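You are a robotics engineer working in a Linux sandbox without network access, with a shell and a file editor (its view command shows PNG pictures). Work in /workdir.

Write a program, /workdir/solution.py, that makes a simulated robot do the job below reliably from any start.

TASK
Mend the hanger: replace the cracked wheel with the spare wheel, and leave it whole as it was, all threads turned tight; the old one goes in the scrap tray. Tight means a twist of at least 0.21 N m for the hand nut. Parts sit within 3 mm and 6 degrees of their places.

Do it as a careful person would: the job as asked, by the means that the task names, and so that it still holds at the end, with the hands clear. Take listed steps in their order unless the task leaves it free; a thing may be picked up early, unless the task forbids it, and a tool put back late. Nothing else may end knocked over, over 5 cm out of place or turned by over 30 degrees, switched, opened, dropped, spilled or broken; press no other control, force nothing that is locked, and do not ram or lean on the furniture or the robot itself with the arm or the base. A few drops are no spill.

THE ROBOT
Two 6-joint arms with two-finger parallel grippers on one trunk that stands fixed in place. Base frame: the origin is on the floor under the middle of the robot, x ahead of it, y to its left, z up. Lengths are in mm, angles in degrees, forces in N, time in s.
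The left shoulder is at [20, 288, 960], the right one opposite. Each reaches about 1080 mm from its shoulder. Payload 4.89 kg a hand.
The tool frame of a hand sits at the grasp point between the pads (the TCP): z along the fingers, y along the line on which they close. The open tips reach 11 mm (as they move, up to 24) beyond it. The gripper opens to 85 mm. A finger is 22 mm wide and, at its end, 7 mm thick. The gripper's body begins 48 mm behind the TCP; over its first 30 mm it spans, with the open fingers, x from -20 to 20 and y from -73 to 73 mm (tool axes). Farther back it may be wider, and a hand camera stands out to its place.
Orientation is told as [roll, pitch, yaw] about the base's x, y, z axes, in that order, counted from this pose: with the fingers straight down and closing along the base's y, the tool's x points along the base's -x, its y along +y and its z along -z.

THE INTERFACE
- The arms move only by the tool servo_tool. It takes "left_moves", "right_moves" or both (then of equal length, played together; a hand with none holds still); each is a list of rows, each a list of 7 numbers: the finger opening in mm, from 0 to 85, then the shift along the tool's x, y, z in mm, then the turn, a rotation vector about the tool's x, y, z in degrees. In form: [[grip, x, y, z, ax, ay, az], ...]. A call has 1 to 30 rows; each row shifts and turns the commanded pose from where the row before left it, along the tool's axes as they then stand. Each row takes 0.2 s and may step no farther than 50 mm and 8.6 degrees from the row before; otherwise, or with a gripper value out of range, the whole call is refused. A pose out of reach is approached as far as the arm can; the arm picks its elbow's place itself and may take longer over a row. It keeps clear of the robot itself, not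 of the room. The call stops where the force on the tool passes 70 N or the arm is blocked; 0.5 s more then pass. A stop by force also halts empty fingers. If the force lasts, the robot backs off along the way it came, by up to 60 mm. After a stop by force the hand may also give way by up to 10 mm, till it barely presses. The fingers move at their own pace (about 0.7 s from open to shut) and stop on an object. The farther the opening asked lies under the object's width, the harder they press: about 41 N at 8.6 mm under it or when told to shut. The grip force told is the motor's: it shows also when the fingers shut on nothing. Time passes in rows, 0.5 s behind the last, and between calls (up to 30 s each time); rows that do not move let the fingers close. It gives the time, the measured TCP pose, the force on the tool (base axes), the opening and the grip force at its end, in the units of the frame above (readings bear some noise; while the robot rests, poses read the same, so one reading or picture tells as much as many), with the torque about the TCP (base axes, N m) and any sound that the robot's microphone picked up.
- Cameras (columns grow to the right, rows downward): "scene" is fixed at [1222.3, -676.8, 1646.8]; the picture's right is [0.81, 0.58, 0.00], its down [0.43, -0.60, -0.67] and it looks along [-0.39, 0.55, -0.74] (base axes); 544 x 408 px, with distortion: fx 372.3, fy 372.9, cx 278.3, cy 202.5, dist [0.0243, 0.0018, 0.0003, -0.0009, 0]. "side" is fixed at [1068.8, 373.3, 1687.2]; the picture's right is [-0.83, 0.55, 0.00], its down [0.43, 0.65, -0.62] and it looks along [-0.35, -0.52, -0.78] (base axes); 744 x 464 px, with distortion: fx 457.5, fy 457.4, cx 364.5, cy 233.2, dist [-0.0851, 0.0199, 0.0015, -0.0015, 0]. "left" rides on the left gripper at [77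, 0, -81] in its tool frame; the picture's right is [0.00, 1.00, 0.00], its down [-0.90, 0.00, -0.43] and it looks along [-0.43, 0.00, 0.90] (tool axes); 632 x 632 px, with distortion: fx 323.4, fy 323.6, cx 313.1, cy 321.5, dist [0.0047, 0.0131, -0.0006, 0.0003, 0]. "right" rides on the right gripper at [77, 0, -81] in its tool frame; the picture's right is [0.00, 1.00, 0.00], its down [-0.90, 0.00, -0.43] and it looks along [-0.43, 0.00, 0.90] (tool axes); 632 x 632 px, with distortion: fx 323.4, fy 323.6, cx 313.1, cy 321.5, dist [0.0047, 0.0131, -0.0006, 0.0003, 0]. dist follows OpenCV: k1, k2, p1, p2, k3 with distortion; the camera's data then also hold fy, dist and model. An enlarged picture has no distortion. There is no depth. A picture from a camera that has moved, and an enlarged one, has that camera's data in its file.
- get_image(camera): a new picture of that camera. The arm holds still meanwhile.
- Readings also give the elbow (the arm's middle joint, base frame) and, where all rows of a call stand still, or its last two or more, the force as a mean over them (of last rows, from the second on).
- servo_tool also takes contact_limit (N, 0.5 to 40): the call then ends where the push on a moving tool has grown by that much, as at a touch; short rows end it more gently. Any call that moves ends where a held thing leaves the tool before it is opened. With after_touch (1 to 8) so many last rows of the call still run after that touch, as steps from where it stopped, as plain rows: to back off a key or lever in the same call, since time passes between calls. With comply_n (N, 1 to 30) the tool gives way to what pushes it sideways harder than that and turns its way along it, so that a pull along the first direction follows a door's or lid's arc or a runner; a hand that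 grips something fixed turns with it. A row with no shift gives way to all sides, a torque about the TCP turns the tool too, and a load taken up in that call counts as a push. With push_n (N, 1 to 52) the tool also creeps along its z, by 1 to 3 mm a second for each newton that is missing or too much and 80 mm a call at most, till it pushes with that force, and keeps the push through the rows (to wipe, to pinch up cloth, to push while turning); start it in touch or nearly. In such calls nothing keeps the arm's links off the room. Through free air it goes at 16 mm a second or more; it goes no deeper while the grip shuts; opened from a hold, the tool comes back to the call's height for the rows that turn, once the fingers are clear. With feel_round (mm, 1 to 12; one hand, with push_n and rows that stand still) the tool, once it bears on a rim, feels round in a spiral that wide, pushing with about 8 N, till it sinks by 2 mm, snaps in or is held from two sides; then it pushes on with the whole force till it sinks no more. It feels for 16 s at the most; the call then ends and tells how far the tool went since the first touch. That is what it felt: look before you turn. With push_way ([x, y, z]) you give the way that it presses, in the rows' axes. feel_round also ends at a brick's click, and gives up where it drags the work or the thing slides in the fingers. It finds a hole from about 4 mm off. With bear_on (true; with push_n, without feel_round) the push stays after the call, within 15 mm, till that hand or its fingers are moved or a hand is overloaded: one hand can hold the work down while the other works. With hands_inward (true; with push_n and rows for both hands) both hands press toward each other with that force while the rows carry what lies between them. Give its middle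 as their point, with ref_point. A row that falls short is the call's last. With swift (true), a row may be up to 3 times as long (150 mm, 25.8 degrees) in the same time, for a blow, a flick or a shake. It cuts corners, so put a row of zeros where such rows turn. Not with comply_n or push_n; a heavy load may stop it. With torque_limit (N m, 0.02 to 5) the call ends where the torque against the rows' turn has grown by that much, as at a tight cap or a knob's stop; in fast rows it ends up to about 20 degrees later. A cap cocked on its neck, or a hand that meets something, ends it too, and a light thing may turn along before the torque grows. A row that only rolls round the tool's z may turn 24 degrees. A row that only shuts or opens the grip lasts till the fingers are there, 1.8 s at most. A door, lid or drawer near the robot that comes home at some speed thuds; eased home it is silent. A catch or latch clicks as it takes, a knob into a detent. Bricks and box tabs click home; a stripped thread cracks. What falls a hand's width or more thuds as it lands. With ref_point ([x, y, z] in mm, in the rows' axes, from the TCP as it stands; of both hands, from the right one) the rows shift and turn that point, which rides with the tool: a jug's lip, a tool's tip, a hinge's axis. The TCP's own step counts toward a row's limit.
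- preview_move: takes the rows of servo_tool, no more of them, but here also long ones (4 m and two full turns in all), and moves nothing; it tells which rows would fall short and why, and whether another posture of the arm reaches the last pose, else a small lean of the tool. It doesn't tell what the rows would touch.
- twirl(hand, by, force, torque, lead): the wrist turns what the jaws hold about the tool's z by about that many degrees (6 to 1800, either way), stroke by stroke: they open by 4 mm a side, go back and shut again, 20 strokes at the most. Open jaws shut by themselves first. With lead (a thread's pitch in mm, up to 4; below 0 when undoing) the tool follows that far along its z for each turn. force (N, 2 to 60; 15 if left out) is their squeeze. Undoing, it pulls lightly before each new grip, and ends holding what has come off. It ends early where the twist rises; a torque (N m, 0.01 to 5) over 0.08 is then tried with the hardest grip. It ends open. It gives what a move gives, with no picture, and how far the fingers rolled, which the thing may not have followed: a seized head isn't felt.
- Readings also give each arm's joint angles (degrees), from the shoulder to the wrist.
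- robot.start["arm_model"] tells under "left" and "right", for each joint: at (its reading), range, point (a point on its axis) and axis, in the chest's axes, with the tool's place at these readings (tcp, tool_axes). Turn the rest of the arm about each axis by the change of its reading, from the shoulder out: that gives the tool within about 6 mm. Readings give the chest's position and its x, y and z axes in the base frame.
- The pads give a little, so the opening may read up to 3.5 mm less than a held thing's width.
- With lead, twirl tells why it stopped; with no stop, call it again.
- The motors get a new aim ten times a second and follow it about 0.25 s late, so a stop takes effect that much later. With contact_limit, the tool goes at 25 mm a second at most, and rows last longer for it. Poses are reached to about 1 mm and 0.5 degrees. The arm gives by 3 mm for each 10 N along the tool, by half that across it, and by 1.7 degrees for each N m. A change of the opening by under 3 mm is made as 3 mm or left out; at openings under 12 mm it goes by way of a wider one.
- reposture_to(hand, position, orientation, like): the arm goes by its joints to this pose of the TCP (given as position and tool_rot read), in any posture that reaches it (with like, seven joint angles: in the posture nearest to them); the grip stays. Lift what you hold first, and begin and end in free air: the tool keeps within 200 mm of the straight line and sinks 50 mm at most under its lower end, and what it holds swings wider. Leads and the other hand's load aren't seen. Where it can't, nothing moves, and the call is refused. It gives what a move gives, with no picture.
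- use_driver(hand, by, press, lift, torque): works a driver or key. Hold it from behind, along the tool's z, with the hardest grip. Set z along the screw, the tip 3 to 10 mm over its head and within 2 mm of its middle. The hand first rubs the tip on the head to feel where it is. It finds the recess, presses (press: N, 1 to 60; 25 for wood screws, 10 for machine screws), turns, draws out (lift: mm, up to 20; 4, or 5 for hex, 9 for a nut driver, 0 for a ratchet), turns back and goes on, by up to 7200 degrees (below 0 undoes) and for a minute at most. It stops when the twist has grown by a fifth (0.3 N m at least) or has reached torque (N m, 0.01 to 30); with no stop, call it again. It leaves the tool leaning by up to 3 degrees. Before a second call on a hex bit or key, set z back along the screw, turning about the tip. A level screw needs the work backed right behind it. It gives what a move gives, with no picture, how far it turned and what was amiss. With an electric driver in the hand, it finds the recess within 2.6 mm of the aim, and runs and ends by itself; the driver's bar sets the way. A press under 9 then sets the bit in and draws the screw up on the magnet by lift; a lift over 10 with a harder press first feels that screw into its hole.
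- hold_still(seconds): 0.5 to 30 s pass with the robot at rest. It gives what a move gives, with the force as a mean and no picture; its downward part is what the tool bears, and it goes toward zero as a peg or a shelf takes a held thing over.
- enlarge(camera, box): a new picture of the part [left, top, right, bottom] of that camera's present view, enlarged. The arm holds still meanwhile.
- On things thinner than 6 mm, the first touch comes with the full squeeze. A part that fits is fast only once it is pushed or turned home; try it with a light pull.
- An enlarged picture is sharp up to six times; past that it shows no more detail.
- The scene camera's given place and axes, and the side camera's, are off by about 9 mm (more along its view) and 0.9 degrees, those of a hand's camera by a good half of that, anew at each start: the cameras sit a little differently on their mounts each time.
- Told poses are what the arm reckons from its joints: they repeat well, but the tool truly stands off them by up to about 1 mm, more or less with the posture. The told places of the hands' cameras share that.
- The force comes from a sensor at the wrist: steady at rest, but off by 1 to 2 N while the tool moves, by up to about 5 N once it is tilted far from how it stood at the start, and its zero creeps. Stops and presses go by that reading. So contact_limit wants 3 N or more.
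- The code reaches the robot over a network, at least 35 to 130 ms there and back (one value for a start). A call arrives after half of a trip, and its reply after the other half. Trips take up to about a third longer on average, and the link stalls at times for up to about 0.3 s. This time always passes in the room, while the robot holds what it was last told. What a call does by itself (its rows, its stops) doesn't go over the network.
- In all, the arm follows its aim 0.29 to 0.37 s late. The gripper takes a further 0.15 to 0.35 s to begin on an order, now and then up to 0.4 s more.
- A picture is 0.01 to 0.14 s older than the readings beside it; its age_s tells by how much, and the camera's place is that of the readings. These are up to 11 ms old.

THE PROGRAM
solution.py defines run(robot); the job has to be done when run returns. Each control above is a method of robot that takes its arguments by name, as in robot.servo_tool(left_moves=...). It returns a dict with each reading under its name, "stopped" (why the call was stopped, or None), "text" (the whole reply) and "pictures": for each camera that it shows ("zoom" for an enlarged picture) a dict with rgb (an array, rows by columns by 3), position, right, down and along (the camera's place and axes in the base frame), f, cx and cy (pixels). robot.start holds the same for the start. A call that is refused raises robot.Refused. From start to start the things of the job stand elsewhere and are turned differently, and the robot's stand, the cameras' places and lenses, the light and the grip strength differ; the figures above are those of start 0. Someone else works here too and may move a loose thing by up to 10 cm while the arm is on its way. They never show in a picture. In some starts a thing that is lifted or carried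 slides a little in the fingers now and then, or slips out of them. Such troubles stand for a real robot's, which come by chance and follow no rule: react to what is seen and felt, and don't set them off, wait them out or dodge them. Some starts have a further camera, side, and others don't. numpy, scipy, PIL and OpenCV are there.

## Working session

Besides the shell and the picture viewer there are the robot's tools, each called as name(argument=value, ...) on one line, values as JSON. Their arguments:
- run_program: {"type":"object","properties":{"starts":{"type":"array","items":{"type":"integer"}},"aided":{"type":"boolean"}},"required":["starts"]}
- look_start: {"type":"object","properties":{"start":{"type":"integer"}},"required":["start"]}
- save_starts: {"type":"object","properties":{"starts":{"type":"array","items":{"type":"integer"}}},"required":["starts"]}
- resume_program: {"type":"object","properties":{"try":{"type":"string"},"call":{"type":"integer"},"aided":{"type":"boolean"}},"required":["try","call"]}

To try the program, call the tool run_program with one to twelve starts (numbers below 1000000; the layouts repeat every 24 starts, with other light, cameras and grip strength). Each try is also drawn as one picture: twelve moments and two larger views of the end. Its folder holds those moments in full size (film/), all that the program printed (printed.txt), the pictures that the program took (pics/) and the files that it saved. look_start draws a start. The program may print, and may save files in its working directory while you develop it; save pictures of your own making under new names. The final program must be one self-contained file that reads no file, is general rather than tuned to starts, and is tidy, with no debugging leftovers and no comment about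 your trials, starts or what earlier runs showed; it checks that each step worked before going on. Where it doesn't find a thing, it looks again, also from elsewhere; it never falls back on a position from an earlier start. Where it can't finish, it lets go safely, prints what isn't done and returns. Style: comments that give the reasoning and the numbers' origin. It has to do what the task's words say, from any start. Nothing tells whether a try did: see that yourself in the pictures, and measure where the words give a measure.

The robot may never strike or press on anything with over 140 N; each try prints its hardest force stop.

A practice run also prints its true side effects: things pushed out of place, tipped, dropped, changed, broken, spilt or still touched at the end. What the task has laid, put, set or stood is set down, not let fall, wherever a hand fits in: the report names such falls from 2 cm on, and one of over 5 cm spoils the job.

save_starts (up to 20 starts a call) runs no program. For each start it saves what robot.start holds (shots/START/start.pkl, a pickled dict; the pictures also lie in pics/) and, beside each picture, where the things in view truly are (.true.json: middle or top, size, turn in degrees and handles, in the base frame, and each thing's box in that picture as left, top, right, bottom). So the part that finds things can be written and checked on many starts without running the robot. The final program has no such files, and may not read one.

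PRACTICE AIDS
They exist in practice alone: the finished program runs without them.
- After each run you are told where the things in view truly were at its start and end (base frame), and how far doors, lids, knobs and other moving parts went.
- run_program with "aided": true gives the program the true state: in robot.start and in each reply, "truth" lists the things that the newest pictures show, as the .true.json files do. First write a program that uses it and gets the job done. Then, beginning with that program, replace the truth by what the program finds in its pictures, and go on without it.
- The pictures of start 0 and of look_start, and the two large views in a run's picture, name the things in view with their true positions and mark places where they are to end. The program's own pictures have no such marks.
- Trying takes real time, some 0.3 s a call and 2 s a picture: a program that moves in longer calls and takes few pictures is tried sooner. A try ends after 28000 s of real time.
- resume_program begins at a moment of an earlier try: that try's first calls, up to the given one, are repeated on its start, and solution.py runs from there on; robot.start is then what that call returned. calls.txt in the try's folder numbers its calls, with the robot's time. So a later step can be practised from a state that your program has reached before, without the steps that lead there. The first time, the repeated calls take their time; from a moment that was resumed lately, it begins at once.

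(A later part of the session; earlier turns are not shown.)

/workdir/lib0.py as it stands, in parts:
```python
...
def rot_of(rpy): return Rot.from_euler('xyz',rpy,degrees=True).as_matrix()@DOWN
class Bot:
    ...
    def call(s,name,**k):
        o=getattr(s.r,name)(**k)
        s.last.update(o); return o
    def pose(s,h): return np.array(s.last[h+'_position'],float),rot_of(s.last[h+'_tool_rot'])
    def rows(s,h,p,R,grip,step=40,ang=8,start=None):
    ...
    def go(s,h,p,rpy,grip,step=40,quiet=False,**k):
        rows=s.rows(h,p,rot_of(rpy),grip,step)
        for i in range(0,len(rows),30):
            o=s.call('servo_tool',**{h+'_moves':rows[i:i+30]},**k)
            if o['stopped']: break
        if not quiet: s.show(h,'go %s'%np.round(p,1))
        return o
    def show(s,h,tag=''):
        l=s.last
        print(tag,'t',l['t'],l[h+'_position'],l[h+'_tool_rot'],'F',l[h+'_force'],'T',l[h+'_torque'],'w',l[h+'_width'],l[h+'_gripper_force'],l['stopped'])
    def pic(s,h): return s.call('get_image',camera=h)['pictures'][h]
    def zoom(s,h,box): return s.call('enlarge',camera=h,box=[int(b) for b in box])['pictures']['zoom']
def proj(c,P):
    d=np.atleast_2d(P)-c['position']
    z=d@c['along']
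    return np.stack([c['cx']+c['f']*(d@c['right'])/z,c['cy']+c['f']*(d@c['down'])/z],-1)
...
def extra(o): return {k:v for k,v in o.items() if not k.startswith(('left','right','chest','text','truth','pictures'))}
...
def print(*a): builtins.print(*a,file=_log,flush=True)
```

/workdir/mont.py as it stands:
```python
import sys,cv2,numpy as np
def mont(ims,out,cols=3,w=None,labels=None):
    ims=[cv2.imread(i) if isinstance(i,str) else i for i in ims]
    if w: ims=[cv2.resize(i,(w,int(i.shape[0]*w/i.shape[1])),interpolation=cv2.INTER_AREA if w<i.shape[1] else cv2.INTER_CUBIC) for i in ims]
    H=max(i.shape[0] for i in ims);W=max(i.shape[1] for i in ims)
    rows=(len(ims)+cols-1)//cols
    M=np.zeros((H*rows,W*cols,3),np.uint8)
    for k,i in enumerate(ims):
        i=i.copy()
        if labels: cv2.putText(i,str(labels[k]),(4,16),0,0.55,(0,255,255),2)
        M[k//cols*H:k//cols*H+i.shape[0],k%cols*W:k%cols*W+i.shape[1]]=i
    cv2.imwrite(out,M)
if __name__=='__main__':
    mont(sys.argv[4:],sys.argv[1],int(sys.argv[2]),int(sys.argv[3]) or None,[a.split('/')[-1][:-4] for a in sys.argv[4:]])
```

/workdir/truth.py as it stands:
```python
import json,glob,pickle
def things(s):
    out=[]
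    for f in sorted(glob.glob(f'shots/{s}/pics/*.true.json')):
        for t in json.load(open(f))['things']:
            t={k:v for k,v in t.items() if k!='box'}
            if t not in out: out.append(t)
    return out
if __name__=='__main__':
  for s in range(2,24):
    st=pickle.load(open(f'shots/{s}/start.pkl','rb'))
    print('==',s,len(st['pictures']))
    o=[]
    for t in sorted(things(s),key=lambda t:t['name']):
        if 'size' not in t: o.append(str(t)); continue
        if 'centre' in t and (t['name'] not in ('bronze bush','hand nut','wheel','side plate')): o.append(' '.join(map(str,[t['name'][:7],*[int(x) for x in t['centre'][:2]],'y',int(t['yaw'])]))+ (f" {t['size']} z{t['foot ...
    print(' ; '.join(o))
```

```bash
cd /workdir; cat runs/007_start0/log.txt | cut -c1-190 | grep -v "^grip 40"
```

```text
fine2 [830.7 -58.3 960. ] t 270.0 [830.7, -58.5, 960.0] [0.2, 0.1, 150.3] F [0.2, 0.2, -0.6] T [0.0, 0.04, -0.01] w 29.6 40.3 None
go [830.7 -58.3 940. ] t 273.6 [830.2, -58.6, 949.3] [-0.1, 0.3, 150.0] F [0.0, 0.3, 1.1] T [0.0, 0.07, 0.01] w 29.6 40.7 stopped in row 15 (right hand): the force on the tool changed by as 
[('hanger frame', [796.0, -103.0, 892.0], -90.0, 0), ('hand nut', [830.0, -58.0, 927.0], 54.0, 0), ('hand nut', [830.0, -148.0, 920.0], -90.0, 0)]
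turn t 279.2 [830.7, -58.5, 948.2] [-0.2, 0.1, -150.0] F [-0.6, -0.1, -2.6] T [-0.01, -0.07, 0.02] w 29.6 40.8 None
[10.0, -340.0]
[('hanger frame', [797.0, -103.0, 892.0], -90.0, 0), ('hand nut', [831.0, -59.0, 926.0], 114.0, 0), ('hand nut', [830.0, -149.0, 920.0], -90.0, 0)]
back t 284.3 [830.4, -58.0, 948.8] [-0.2, 0.1, 150.2] F [-0.4, -0.1, 0.0] T [0.04, -0.08, 0.0] w 40.3 0.0 None
fine2 [830.7 -58.3 949.2] t 287.7 [830.9, -57.6, 949.0] [0.3, -0.1, 150.0] F [0.6, 0.5, 0.2] T [-0.05, 0.09, 0.01] w 40.3 0.0 None
grip 20 t 289.3 [831.4, -58.8, 949.3] [0.3, -0.1, 150.0] F [-0.1, -0.4, 0.2] T [-0.08, 0.02, 0.01] w 29.6 36.3 None
turn t 295.8 [830.9, -58.6, 948.4] [0.0, -0.4, -150.1] F [-0.1, 0.5, -1.5] T [0.17, 0.18, -0.02] w 29.6 36.6 None
[0.0, -340.0]
[('hanger frame', [796.0, -104.0, 892.0], -91.0, 0), ('hand nut', [830.0, -59.0, 925.0], 174.0, 0), ('hand nut', [829.0, -149.0, 920.0], -90.0, 0)]
back t 301.7 [831.0, -58.6, 949.0] [0.4, 0.1, 150.0] F [0.3, -0.3, -0.6] T [0.07, 0.06, 0.0] w 40.3 0.0 None
fine1 [830.7 -58.3 949.2] t 303.4 [830.5, -58.3, 949.1] [-0.4, -0.1, 150.0] F [0.1, -0.1, 0.6] T [0.05, 0.01, 0.01] w 40.3 0.0 None
grip 20 t 304.8 [830.3, -58.6, 949.4] [0.0, 0.4, 150.0] F [-1.0, -2.1, 1.0] T [-0.03, 0.05, 0.0] w 30.0 32.6 None
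turn t 311.3 [830.6, -58.7, 948.3] [-0.1, 0.0, -150.0] F [-0.1, -0.1, -1.9] T [0.04, 0.06, -0.01] w 30.0 39.4 None
[0.0, -340.0]
[('hanger frame', [797.0, -103.0, 892.0], -91.0, 0), ('hand nut', [831.0, -58.0, 924.0], -126.0, 0), ('hand nut', [830.0, -148.0, 920.0], -91.0, 0)]
back t 317.3 [831.0, -57.9, 949.2] [-0.1, 0.3, 150.0] F [0.5, -0.3, 0.2] T [0.07, 0.11, 0.01] w 40.3 0.0 None
fine2 [830.7 -58.3 949.1] t 320.6 [830.7, -58.1, 948.9] [-0.3, -0.2, 149.8] F [0.6, 0.3, 0.6] T [-0.04, 0.1, 0.01] w 40.3 0.2 None
grip 20 t 322.2 [830.6, -58.3, 949.0] [-0.3, -0.2, 149.8] F [0.3, 0.0, 0.7] T [-0.12, 0.13, 0.03] w 29.6 34.6 None
turn t 328.7 [830.7, -58.3, 948.0] [0.0, -0.2, -150.0] F [-0.5, 0.0, -2.3] T [0.03, -0.01, -0.01] w 29.6 33.7 None
[10.0, -340.0]
[('hanger frame', [797.0, -103.0, 892.0], -91.0, 0), ('hand nut', [831.0, -58.0, 923.0], -66.0, 0), ('hand nut', [830.0, -148.0, 920.0], -91.0, 0)]
back t 334.7 [830.9, -58.0, 948.8] [0.1, -0.2, 150.0] F [-0.4, -0.7, 0.1] T [0.11, -0.05, 0.0] w 40.7 0.0 None
fine2 [830.7 -58.3 949.1] t 338.0 [830.2, -58.6, 949.2] [-0.4, 0.1, 150.4] F [0.4, 1.1, 0.0] T [-0.13, 0.07, 0.0] w 40.7 0.1 None
grip 20 t 339.4 [830.2, -58.3, 949.5] [-0.4, 0.1, 150.4] F [0.7, 1.0, 0.7] T [-0.13, 0.11, 0.02] w 29.6 36.0 None
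turn t 345.9 [830.4, -57.8, 948.5] [-0.1, 0.0, -149.8] F [0.0, -0.4, -1.6] T [0.07, 0.07, -0.02] w 29.6 36.7 None
[10.0, -340.0]
[('hanger frame', [797.0, -102.0, 892.0], -91.0, 0), ('hand nut', [831.0, -57.0, 922.0], -6.0, 0), ('hand nut', [830.0, -147.0, 920.0], -91.0, 0)]
back t 351.9 [830.5, -58.1, 949.2] [-0.2, 0.2, 150.3] F [-0.2, 0.5, -0.2] T [-0.02, -0.01, 0.01] w 40.3 0.0 None
fine2 [830.7 -58.3 949.5] t 354.4 [830.8, -58.2, 949.7] [0.2, -0.1, 150.2] F [0.2, 0.1, 0.9] T [0.01, 0.03, 0.0] w 40.3 0.1 None
grip 20 t 356.6 [830.9, -57.8, 950.3] [0.1, -0.1, 150.2] F [-1.0, 2.6, 3.1] T [0.0, 0.08, -0.03] w 30.0 40.4 None
turn t 362.2 [830.9, -57.7, 949.5] [0.0, -0.1, -150.0] F [-0.1, -0.6, 0.4] T [0.09, -0.01, -0.01] w 30.0 40.5 None
[10.0, -340.0]
[('hanger frame', [797.0, -102.0, 892.0], -91.0, 0), ('hand nut', [831.0, -58.0, 921.0], 54.0, 0), ('hand nut', [830.0, -148.0, 920.0], -91.0, 0)]
back t 367.4 [830.9, -58.1, 949.8] [0.2, -0.2, 150.3] F [0.2, -0.3, -0.4] T [0.05, 0.04, 0.02] w 40.3 0.0 None
fine0 [830.7 -58.3 949.5] t 368.2 [830.7, -58.2, 949.4] [-0.3, 0.0, 149.7] F [0.5, -0.5, -0.7] T [0.08, 0.09, -0.01] w 40.3 0.0 None
grip 20 t 369.8 [830.7, -58.0, 949.5] [-0.3, 0.0, 149.7] F [0.3, 0.6, 0.1] T [0.08, 0.04, 0.02] w 29.6 33.2 None
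turn t 376.3 [830.9, -58.2, 948.5] [0.0, 0.1, -150.2] F [0.1, 0.1, -2.6] T [0.0, 0.12, -0.01] w 29.6 33.9 None
[0.0, -340.0]
[('hanger frame', [797.0, -103.0, 892.0], -91.0, 0), ('hand nut', [831.0, -58.0, 920.0], 114.0, 0), ('hand nut', [830.0, -148.0, 920.0], -91.0, 0)]
back t 382.2 [830.8, -58.9, 950.0] [-0.2, 0.0, 149.9] F [0.5, 0.3, 0.6] T [-0.03, 0.07, -0.01] w 40.3 0.0 None
fine2 [830.7 -58.3 949.5] t 385.6 [830.3, -58.5, 949.7] [-0.2, 0.1, 150.2] F [0.5, 0.1, -0.1] T [0.0, 0.1, 0.0] w 40.3 0.1 None
grip 20 t 387.0 [830.9, -58.2, 952.1] [-0.1, 0.1, 150.1] F [0.5, 0.0, 4.0] T [-0.01, 0.16, 0.0] w 19.5 0.2 None
turn t 392.6 [830.8, -58.2, 951.9] [0.0, 0.0, -150.4] F [0.9, 0.2, 6.4] T [0.03, 0.1, 0.06] w 19.5 0.2 None
[10.0, -340.0]
[('hanger frame', [797.0, -102.0, 892.0], -91.0, 0), ('hand nut', [831.0, -58.0, 920.0], 42.0, 0), ('hand nut', [830.0, -148.0, 920.0], -91.0, 0)]
back t 399.2 [830.8, -58.5, 950.4] [-0.1, -0.1, 150.1] F [0.1, -0.5, 0.4] T [0.1, 0.03, 0.01] w 40.3 0.0 None
fine2 [830.7 -58.3 951.9] t 402.5 [830.9, -58.2, 951.6] [-0.2, -0.1, 150.0] F [0.3, -0.2, -0.2] T [0.06, 0.06, -0.01] w 40.3 0.1 None
grip 20 t 404.0 [830.7, -58.3, 951.8] [-0.1, -0.1, 150.0] F [-0.2, -0.8, 2.0] T [0.05, 0.09, 0.0] w 19.5 0.4 None
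turn t 409.7 [829.9, -58.4, 951.8] [0.1, 0.0, -150.5] F [0.1, 0.3, 3.2] T [-0.02, 0.0, 0.0] w 19.5 0.0 None
[0.0, -340.0]
[('hanger frame', [797.0, -102.0, 892.0], -91.0, 0), ('hand nut', [832.0, -58.0, 920.0], 40.0, 0), ('hand nut', [830.0, -148.0, 920.0], -91.0, 0)]
back t 414.8 [830.4, -57.9, 950.8] [0.0, 0.1, 150.0] F [0.1, 0.0, -0.1] T [0.02, 0.03, 0.01] w 40.3 0.0 None
fine2 [830.7 -58.3 950.9] t 418.1 [830.8, -58.4, 950.9] [0.0, 0.1, 150.2] F [-0.3, 0.6, 0.8] T [-0.08, 0.0, -0.02] w 40.3 0.1 None
grip 20 t 419.6 [830.5, -58.3, 951.8] [-0.1, 0.1, 150.3] F [0.2, 0.7, 2.2] T [0.03, 0.1, 0.01] w 19.5 0.3 None
turn t 425.2 [830.1, -58.3, 951.8] [0.1, -0.1, -149.9] F [-1.4, -1.8, 2.9] T [0.14, 0.02, 0.03] w 19.5 0.1 None
[10.0, -340.0]
[('hanger frame', [797.0, -102.0, 892.0], -91.0, 0), ('hand nut', [832.0, -58.0, 920.0], 39.0, 0), ('hand nut', [830.0, -148.0, 920.0], -91.0, 0)]
back t 430.3 [830.0, -58.2, 950.8] [0.0, 0.2, 150.2] F [0.0, 0.4, -0.1] T [-0.04, 0.01, -0.01] w 40.3 0.0 None
fine2 [830.7 -58.3 951. ] t 434.0 [830.9, -57.7, 951.0] [-0.2, -0.2, 150.0] F [0.2, -0.7, -0.2] T [0.11, 0.05, -0.01] w 40.3 0.1 None
grip 20 t 436.0 [830.8, -57.6, 951.8] [-0.1, -0.2, 150.0] F [-0.7, 0.0, 2.7] T [0.01, -0.02, -0.01] w 19.5 0.0 None
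turn t 437.2 [831.0, -57.7, 951.8] [-0.1, -0.1, 148.5] F [0.2, -0.7, 2.6] T [0.04, -0.05, 0.01] w 19.5 0.1 None
turn t 438.5 [831.1, -57.9, 951.8] [-0.1, -0.1, 147.0] F [0.6, 0.4, 2.9] T [-0.14, 0.04, 0.01] w 19.5 0.5 None
turn t 439.7 [831.2, -58.1, 951.8] [0.0, 0.0, 145.3] F [0.3, -0.3, 3.1] T [-0.03, -0.03, 0.01] w 19.5 0.4 None
turn t 440.9 [831.1, -58.1, 951.8] [-0.1, 0.0, 144.2] F [-0.3, -0.5, 3.2] T [0.07, -0.03, 0.01] w 19.5 0.1 None
turn t 442.2 [830.8, -58.0, 951.8] [-0.1, 0.0, 142.7] F [-0.9, -0.2, 3.5] T [0.06, -0.03, 0.01] w 19.5 0.0 None
turn t 443.4 [830.7, -58.0, 951.8] [-0.1, 0.0, 141.0] F [0.1, 0.5, 3.7] T [-0.07, 0.05, 0.0] w 19.5 0.3 None
turn t 444.6 [830.5, -58.4, 952.0] [-0.1, 0.0, 139.5] F [0.5, -0.5, 3.3] T [0.01, 0.04, 0.0] w 19.5 0.2 None
turn t 445.9 [830.5, -58.6, 952.0] [-0.2, 0.1, 138.0] F [0.1, -0.7, 3.6] T [0.07, -0.05, -0.01] w 19.5 0.0 None
turn t 447.1 [830.4, -58.7, 952.0] [-0.1, 0.1, 136.3] F [0.6, -0.3, 3.5] T [-0.02, 0.04, 0.0] w 19.5 0.0 None
turn t 448.3 [830.9, -58.5, 952.0] [-0.1, 0.1, 134.9] F [0.7, -0.3, 3.3] T [0.03, 0.12, 0.03] w 19.5 0.2 None
[('hanger frame', [797.0, -102.0, 892.0], -91.0, 0), ('hand nut', [832.0, -58.0, 920.0], 39.0, 0), ('hand nut', [830.0, -148.0, 920.0], -91.0, 0)]
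```

```bash
cd /workdir; cat lib0.py > solution.py; cat >> solution.py <<'E'
def run(robot):
    b=Bot(robot)
    h='right'
    def tr(*n): return [(t['centre'],t['yaw']) for t in b.last['truth'] if t['name'] in n][:2]
    N=[831.5,-57.7]
    b.grip(h,42)
    b.fine(h,[*N,938],[0,0,120],42)
    b.grip(h,0)
    for k in range(40):
        o=b.call('servo_tool',right_moves=[[0,0,0,0,0,0,4]]+[[0,0,0,0,0,0,0]]*2)
        if k%3==0: b.pic(h)
        print(o['right_tool_rot'][2],o['right_torque'][2],o['right_gripper_force'],tr('hand nut','hanger frame') if k%3==0 else '')
E
```

```text
(no output)
```

resume_program(try="007_start0", call=139, aided=true)

```text
start 0: the program ran to its end; ended at 505 s after 60 calls; force stops 0; side effects: hanger nut a is still touched; picture: runs/008_start0/film.png
truly, at the start (base frame, mm): hanger frame middle [796.0, -103.0, 892.0], turned -91.0 degrees; spare wheel middle [799.0, 37.0, 869.0], turned 69.0 degrees; bronze bush middle [831.0, -58.0, 881.0], turned -91.0 degrees; wheel middle [829.0, -148.0, 877.0], turned -91.0 degrees; bronze bush middle [829.0, -148.0, 881.0], turned -91.0 degrees; side plate middle [830.0, -103.0, 907.0], turned -91.0 degrees; hand nut middle [831.0, -58.0, 920.0], turned -91.0 degrees; hand nut middle [829.0, -148.0, 920.0], turned -91.0 degrees; cracked wheel middle [831.0, -58.0, 877.0], turned -91.0 degrees; scrap tray top [796.0, 186.0, 864.0], turned -87.0 degrees; scrap tray middle [796.0, 186.0, 874.0], turned -87.0 degrees; door hanger leaflet middle [807.0, -447.0, 993.0], turned -91.0 degrees
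truly, at the end (base frame, mm): hanger frame middle [837.0, -2.0, 892.0], turned 121.0 degrees; spare wheel middle [822.0, 77.0, 869.0], turned 83.0 degrees; bronze bush middle [831.0, -58.0, 881.0], turned 121.0 degrees; black collar middle [831.0, -58.0, 899.0], turned 121.0 degrees; wheel middle [784.0, 19.0, 877.0], turned 122.0 degrees; bronze bush middle [785.0, 19.0, 881.0], turned 121.0 degrees; black collar middle [785.0, 19.0, 899.0], turned 121.0 degrees; side plate middle [808.0, -20.0, 907.0], turned 121.0 degrees; hand nut middle [831.0, -58.0, 920.0], turned -114.0 degrees; hand nut middle [785.0, 19.0, 920.0], turned 121.0 degrees; cracked wheel middle [831.0, -58.0, 877.0], turned 121.0 degrees; scrap tray top [796.0, 186.0, 864.0], turned -87.0 degrees; kitchen scale tare button middle [979.0, -5.0, 879.0], slid to -0.0 (shut 0.0, open 2.0); left started screw middle [995.0, -170.0, 917.0], slid to 0.0 (shut 0.0, open 22.0); scrap tray middle [796.0, 186.0, 874.0], turned -87.0 degrees; left workbench drawer middle [979.0, -37.0, 720.0], slid to 0.0 (shut 0.0, open 515.0)
truly, parts that move: kitchen scale tare button slides from 0 (shut) to 2 (open) mm: -0 at the start, -0 to -0 on the way, -0 at the end; left started screw slides from 0 (shut) to 22 (open) mm: 0 at the start, 0 to 0 on the way, 0 at the end; left workbench drawer slides from 0 (shut) to 515 (open) mm: 0 at the start, 0 to 0 on the way, 0 at the end; middle started screw slides from 0 (shut) to 22 (open) mm: 0 at the start, 0 to 0 on the way, 0 at the end
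```

```bash
cd /workdir; cat runs/008_start0/log.txt | cut -c1-190 | grep -v "^grip 40"
```

```text
grip 42 t 449.8 [831.0, -58.5, 950.8] [-0.1, 0.1, 134.9] F [0.2, -0.2, 0.1] T [0.05, 0.04, 0.01] w 42.8 0.0 None
fine2 [831.5 -57.7 938. ] t 453.4 [831.8, -58.0, 938.1] [-0.1, 0.2, 120.0] F [-0.1, 0.2, 0.2] T [-0.02, 0.01, 0.0] w 42.4 0.1 None
grip 0 t 455.0 [831.7, -58.1, 938.0] [-0.1, 0.2, 120.0] F [-0.9, -0.8, 0.5] T [-0.07, -0.03, -0.03] w 29.6 41.4 None
116.4 0.16 40.7 [([796.0, -101.0, 892.0], -93.0), ([832.0, -58.0, 920.0], 37.0)]
112.6 0.21 40.4 
108.3 0.18 41.0 
104.5 0.16 40.9 [([790.0, -94.0, 892.0], -103.0), ([832.0, -58.0, 920.0], 27.0)]
100.3 0.1 40.7 
96.3 0.15 40.7 
92.6 0.15 40.3 [([783.0, -85.0, 892.0], -114.0), ([832.0, -57.0, 920.0], 15.0)]
88.5 0.14 41.2 
84.6 0.17 40.6 
80.5 0.18 41.2 [([779.0, -75.0, 892.0], -125.0), ([832.0, -58.0, 920.0], 3.0)]
76.4 0.11 41.2 
72.3 0.08 41.0 
68.5 0.14 41.1 [([776.0, -65.0, 892.0], -136.0), ([832.0, -58.0, 920.0], -8.0)]
64.5 0.12 41.0 
60.4 0.12 40.9 
56.4 0.19 40.6 [([776.0, -54.0, 892.0], -147.0), ([832.0, -58.0, 920.0], -20.0)]
52.2 0.07 41.4 
48.4 0.19 40.7 
44.6 0.12 40.5 [([778.0, -43.0, 892.0], -159.0), ([832.0, -58.0, 920.0], -31.0)]
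40.3 0.11 40.4 
36.7 0.13 40.2 
32.4 0.14 41.4 [([782.0, -33.0, 892.0], -170.0), ([832.0, -58.0, 920.0], -43.0)]
28.6 0.18 41.0 
24.3 0.06 40.5 
20.6 0.11 41.3 [([787.0, -24.0, 892.0], 179.0), ([832.0, -58.0, 920.0], -55.0)]
16.4 0.08 40.9 
12.3 0.22 40.4 
8.4 0.18 40.7 [([795.0, -15.0, 892.0], 167.0), ([832.0, -58.0, 920.0], -67.0)]
4.5 0.16 41.1 
0.7 0.16 40.9 
-3.7 0.1 40.8 [([805.0, -9.0, 892.0], 156.0), ([832.0, -58.0, 920.0], -79.0)]
-7.4 0.15 40.6 
-11.6 0.15 41.0 
-15.4 0.18 40.7 [([815.0, -4.0, 892.0], 144.0), ([832.0, -58.0, 920.0], -90.0)]
-19.5 0.18 41.0 
-23.4 0.2 40.9 
-27.5 0.17 40.9 [([825.0, -2.0, 892.0], 133.0), ([832.0, -58.0, 920.0], -102.0)]
-31.5 0.16 40.9 
-35.5 0.16 40.8 
-39.6 0.2 40.8 [([837.0, -2.0, 892.0], 121.0), ([831.0, -58.0, 920.0], -114.0)]
```

```bash
cd /workdir; cat lib0.py > solution.py; cat >> solution.py <<'E'
import time
def run(robot):
    b=Bot(robot)
    h='right'; t0=time.time()
    def tr(*n): return [(t['centre'],t['yaw']) for t in b.last['truth'] if t['name'] in n][:2]
    N=[830.7,-58.2]
    az=-35; R=rot_of([0,-30,az]); d=R[:,2]
    T=np.array([762,-102.5,865+5.5])-d*23.4
    b.go('left',T+[0,0,100],[0,-30,az],0)
    b.go('left',T+[0,0,8],[0,-30,az],0)
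    b.go('left',T-[0,0,5],[0,-30,az],0,step=1,contact_limit=4)
    o=b.call('servo_tool',left_moves=[[0,0,0,0,0,0,0]]*6,push_n=20,push_way=[float(v) for v in R.T@[0,0,-1]],bear_on=True)
    b.show('left'); print(extra(o))
    b.go(h,[700,-200,1150],[0,0,-90],45)
    b.go(h,[*N,1030],[0,0,-180],45)
    b.fine(h,[*N,938],[0,0,-180],45)
    b.grip(h,0)
    b.pic('scene'); b.pic('side'); b.pic('left')
    print('real',time.time()-t0)
    def seq(step,n,lim):
        out=[]
        for k in range(n):
            o=b.call('servo_tool',right_moves=[[0,0,0,0,0,0,step]]+[[0,0,0,0,0,0,0]]*2)
            out.append((o['right_tool_rot'][2],o['right_torque'][2]))
            if abs(o['right_torque'][2])>lim or o['stopped']: break
        print(out,extra(o)); b.pic(h); print(tr('hand nut','hanger frame'),o['left_force'])
    seq(-3,25,1)
    seq(3,28,.45)
    seq(-3,10,1)
    print('real',time.time()-t0, b.last['t'])
E
```

```text
(no output)
```

run_program(starts=[24], aided=true)

```text
start 24: the program ran to its end; ended at 108 s after 80 calls; force stops 0; side effects: hanger frame is still touched; picture: runs/009_start24/film.png
truly, at the start (base frame, mm): hanger frame middle [796.0, -103.0, 892.0], turned -91.0 degrees; spare wheel middle [799.0, 37.0, 869.0], turned 69.0 degrees; bronze bush middle [831.0, -58.0, 881.0], turned -91.0 degrees; wheel middle [829.0, -148.0, 877.0], turned -91.0 degrees; bronze bush middle [829.0, -148.0, 881.0], turned -91.0 degrees; black collar middle [829.0, -148.0, 899.0], turned -91.0 degrees; side plate middle [830.0, -103.0, 907.0], turned -91.0 degrees; hand nut middle [831.0, -58.0, 920.0], turned -91.0 degrees; hand nut middle [829.0, -148.0, 920.0], turned -91.0 degrees; cracked wheel middle [831.0, -58.0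, 877.0], turned -91.0 degrees; scrap tray top [796.0, 186.0, 864.0], turned -87.0 degrees; scrap tray middle [796.0, 186.0, 874.0], turned -87.0 degrees; door hanger leaflet middle [807.0, -447.0, 993.0], turned -91.0 degrees
truly, at the end (base frame, mm): hanger frame middle [796.0, -103.0, 892.0], turned -91.0 degrees; spare wheel middle [799.0, 37.0, 869.0], turned 69.0 degrees; bronze bush middle [831.0, -59.0, 881.0], turned -91.0 degrees; black collar middle [831.0, -59.0, 899.0], turned -91.0 degrees; wheel middle [829.0, -148.0, 877.0], turned -91.0 degrees; bronze bush middle [829.0, -148.0, 881.0], turned -91.0 degrees; black collar middle [829.0, -148.0, 899.0], turned -91.0 degrees; side plate middle [830.0, -103.0, 907.0], turned -91.0 degrees; hand nut middle [831.0, -58.0, 920.0], turned -91.0 degrees; hand nut middle [829.0, -148.0, 920.0], turned -91.0 degrees; cracked wheel middle [831.0, -58.0, 877.0], turned -91.0 degrees; scrap tray top [796.0, 186.0, 864.0], turned -87.0 degrees; left started screw middle [995.0, -170.0, 917.0], slid to 0.0 (shut 0.0, open 22.0); kitchen scale tare button middle [979.0, -5.0, 879.0], slid to -0.0 (shut 0.0, open 2.0); middle started screw middle [995.0, -240.0, 917.0], slid to 0.0 (shut 0.0, open 22.0); scrap tray middle [796.0, 186.0, 874.0], turned -87.0 degrees
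truly, parts that move: left started screw slides from 0 (shut) to 22 (open) mm: 0 at the start, 0 to 0 on the way, 0 at the end; kitchen scale tare button slides from 0 (shut) to 2 (open) mm: -0 at the start, -0 to -0 on the way, -0 at the end; middle started screw slides from 0 (shut) to 22 (open) mm: 0 at the start, 0 to 0 on the way, 0 at the end; left workbench drawer slides from 0 (shut) to 515 (open) mm: 0 at the start, 0 to 0 on the way, 0 at the end
```

```bash
cd /workdir; R=$(ls -d runs/* | tail -1); cat $R/log.txt | cut -c1-600;  python3 mont.py /tmp/a.png 3 0 $(ls $R/pics/*scene.png | tail -1) $(ls $R/pics/*side.png | tail -1) $(ls $R/pics/*left.png | tail -1)
```

```text
go [752.4 -95.8 990.8] t 2.8 [752.0, -95.3, 990.9] [0.1, -29.8, -35.0] F [0.4, 0.1, 1.4] T [0.03, 0.07, -0.11] w 0.0 36.6 None
go [752.4 -95.8 898.8] t 4.2 [753.0, -96.6, 898.3] [0.1, -30.0, -34.9] F [0.4, -0.4, 1.5] T [0.09, 0.09, -0.07] w 0.0 36.0 None
go [752.4 -95.8 885.8] t 7.2 [753.0, -96.4, 891.7] [0.1, -30.1, -35.1] F [0.4, -0.4, 2.8] T [0.11, 0.05, -0.05] w 0.0 34.6 stopped in row 12 (left hand): the force on the tool changed by as much as was asked; the commanded pose now lies on the row's line, as far along as the tool got
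 t 9.2 [752.7, -96.3, 891.6] [0.2, -30.7, -35.1] F [-0.9, 0.6, 18.8] T [0.1, 0.07, -0.06] w 0.0 35.0 None
{'stopped': None, 't': 9.2}
go [ 700 -200 1150] t 12.4 [700.1, -199.9, 1150.7] [0.3, 0.0, -89.9] F [-0.2, 0.6, 0.0] T [-0.1, -0.02, 0.01] w 45.3 0.0 None
go [ 830.7  -58.2 1030. ] t 15.3 [803.0, -88.8, 1054.3] [-0.2, -0.3, -160.9] F [-0.4, 0.3, -0.4] T [-0.04, -0.07, 0.02] w 45.3 0.0 None
fine2 [830.7 -58.2 938. ] t 19.4 [807.7, -89.1, 1040.5] [-0.7, -0.3, -160.8] F [0.3, 1.1, -0.7] T [-0.14, 0.04, 0.01] w 45.3 0.1 None
grip 0 t 21.2 [807.5, -89.3, 1040.8] [-0.7, -0.3, -161.0] F [-0.1, 0.5, 0.0] T [-0.05, 0.0, 0.0] w 0.0 36.4 None
real 88.83918929100037
[(-158.0, 0.02), (-155.3, 0.01), (-152.1, 0.0), (-149.1, 0.0), (-145.9, 0.0), (-143.1, 0.0), (-140.1, 0.01), (-137.0, 0.0), (-134.2, 0.03), (-131.0, 0.0), (-128.0, 0.01), (-125.2, 0.02), (-122.1, 0.01), (-119.0, 0.0), (-116.4, 0.02), (-113.2, 0.01), (-110.0, 0.01), (-107.3, 0.0), (-104.2, 0.02), (-101.2, 0.01), (-98.0, 0.0), (-95.2, 0.0), (-92.0, 0.01), (-89.2, 0.01), (-86.0, 0.02)] {'stopped': None, 't': 56.3}
[([796.0, -103.0, 892.0], -91.0), ([831.0, -58.0, 920.0], -91.0)] [-1.6, 0.5, 20.2]
[(-89.3, 0.02), (-92.1, 0.01), (-94.9, 0.01), (-98.0, 0.01), (-101.2, 0.02), (-104.3, 0.01), (-106.9, 0.0), (-110.2, 0.0), (-113.2, 0.03), (-115.9, 0.02), (-119.0, 0.0), (-122.0, 0.01), (-125.1, 0.0), (-128.3, 0.01), (-131.0, -0.01), (-134.2, 0.01), (-137.1, 0.02), (-140.3, 0.02), (-143.1, 0.04), (-145.9, 0.01), (-149.0, 0.01), (-152.2, 0.01), (-154.9, 0.01), (-158.1, 0.02), (-160.9, 0.01), (-161.3, 0.02), (-161.4, 0.03), (-161.4, 0.03)] {'stopped': None, 't': 94.1}
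[([796.0, -103.0, 892.0], -91.0), ([831.0, -58.0, 920.0], -91.0)] [-1.1, 0.5, 20.5]
[(-158.6, 0.02), (-155.5, 0.02), (-152.4, 0.02), (-149.8, 0.01), (-146.6, 0.02), (-143.4, 0.01), (-140.7, 0.02), (-137.6, 0.02), (-134.5, 0.03), (-131.4, 0.02)] {'stopped': None, 't': 108.1}
[([796.0, -103.0, 892.0], -91.0), ([831.0, -58.0, 920.0], -91.0)] [-1.1, 0.4, 20.3]
real 520.2912628650665 108.1
```

View /tmp/a.png

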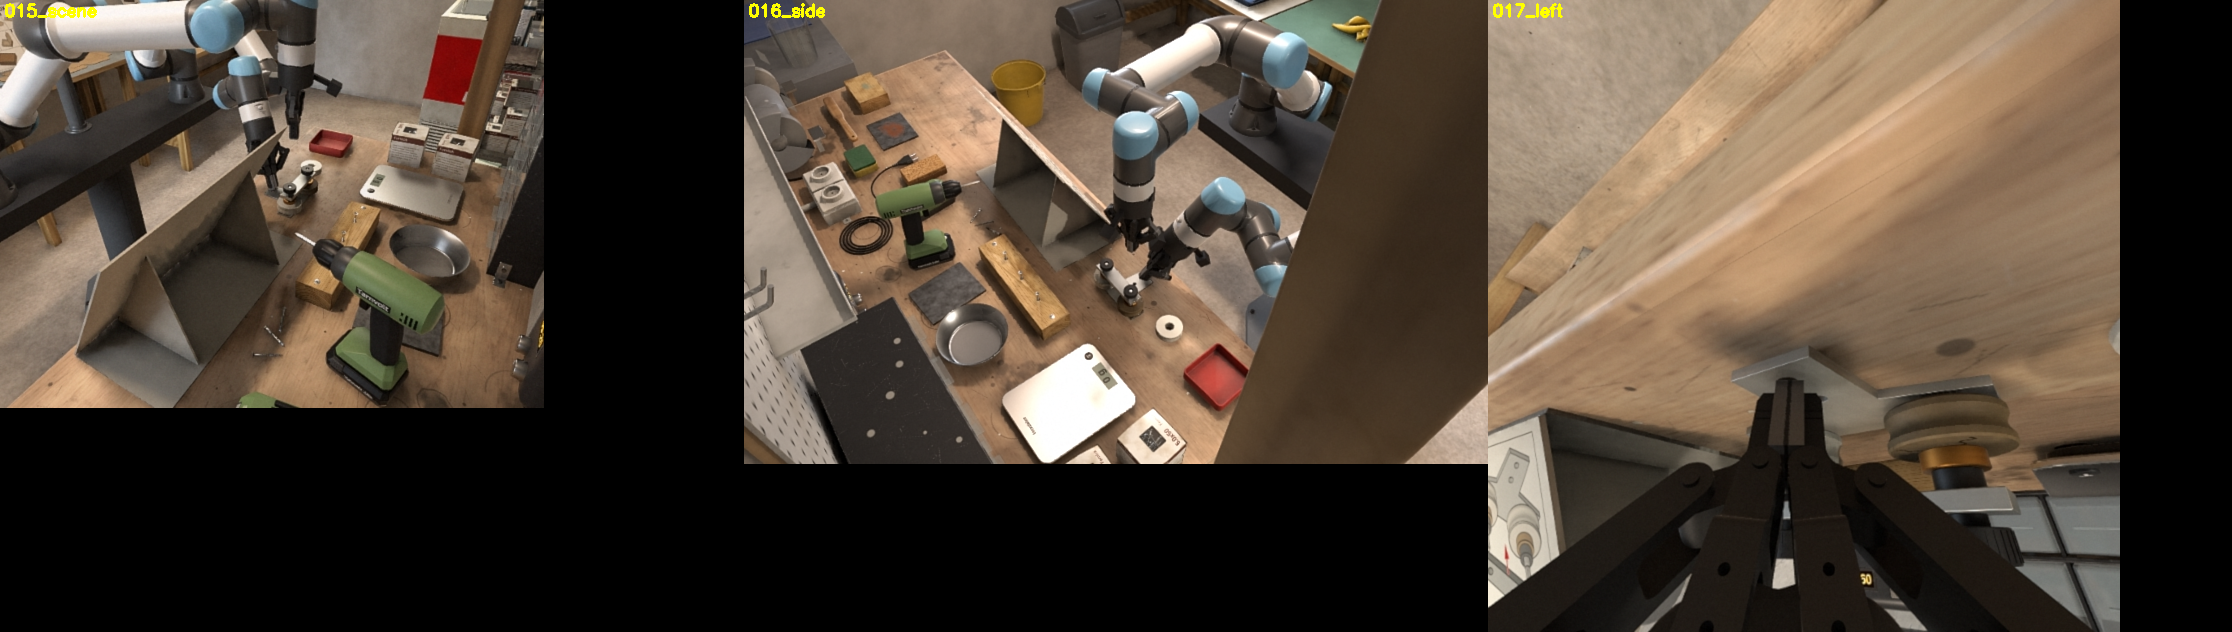

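```bash
cd /workdir
cat lib0.py > solution.py; cat >> solution.py <<'E'
import pickle
def slack(p,R):
    w=p-242*R[:,2]-[60,-420,960]
    a=math.atan2(w[1],w[0])-math.asin(134/math.hypot(w[0],w[1]))
    n=np.array([-math.sin(a),math.cos(a),0]); e=np.cross(R[:,2],n); e/=np.linalg.norm(e)
    return 817-np.linalg.norm(w-100*e-134*n)
def run(robot):
    b=Bot(robot); h='right'; out=[]
    def keep(tag,c): out.append((tag,c,b.pose(h),b.last[h+'_width'],b.last['truth']))
    r=b.rows(h,[640,-250,1230],rot_of([0,-20,0]),85); l=b.rows('left',[430,400,1200],rot_of([0,0,0]),85)
    n=max(len(r),len(l)); pad=lambda a:a+[[85,0,0,0,0,0,0]]*(n-len(a))
    b.call('servo_tool',left_moves=pad(l),right_moves=pad(r))
    keep('S',b.pic(h))
    b.go(h,[660,-80,1230],[0,-20,0],85,step=50); keep('S',b.pic(h))
    P=[t for t in b.last['truth'] if t['name']=='side plate'][0]
    b.go(h,[640,90,1220],[0,-20,0],85,step=50); keep('S',b.pic(h))
    M=np.array(P['centre']); y0=P['yaw']+90
    for yaw,z,off,w in ((0,1070,[-25,30],85),(-130,1010,[-15,0],85),(-65,1000,[-10,10],85),(y0,975,[5,0],0)):
        p=np.array([M[0]+off[0],M[1]+off[1],z]); R=rot_of([0,0,yaw])
        while slack(p,R)<6: p-=[3,1,0]
        b.go(h,p,[0,0,yaw],w,step=50); c=b.pic(h); keep('C',c)
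        u=proj(c,M)[0]; r=90*c['f']/((M-c['position'])@c['along'])
        keep('Z',b.zoom(h,[max(0,u[0]-r),max(0,u[1]-r),min(631,u[0]+r),min(631,u[1]+r)]))
    b.go(h,[*M[:2],940],[0,0,y0],0)
    b.go(h,[*M[:2],928],[0,0,y0],0,step=1.5,contact_limit=4)
    pickle.dump((out,b.pose(h)),open('data.pkl','wb'))
E
```

```text
(no output)
```

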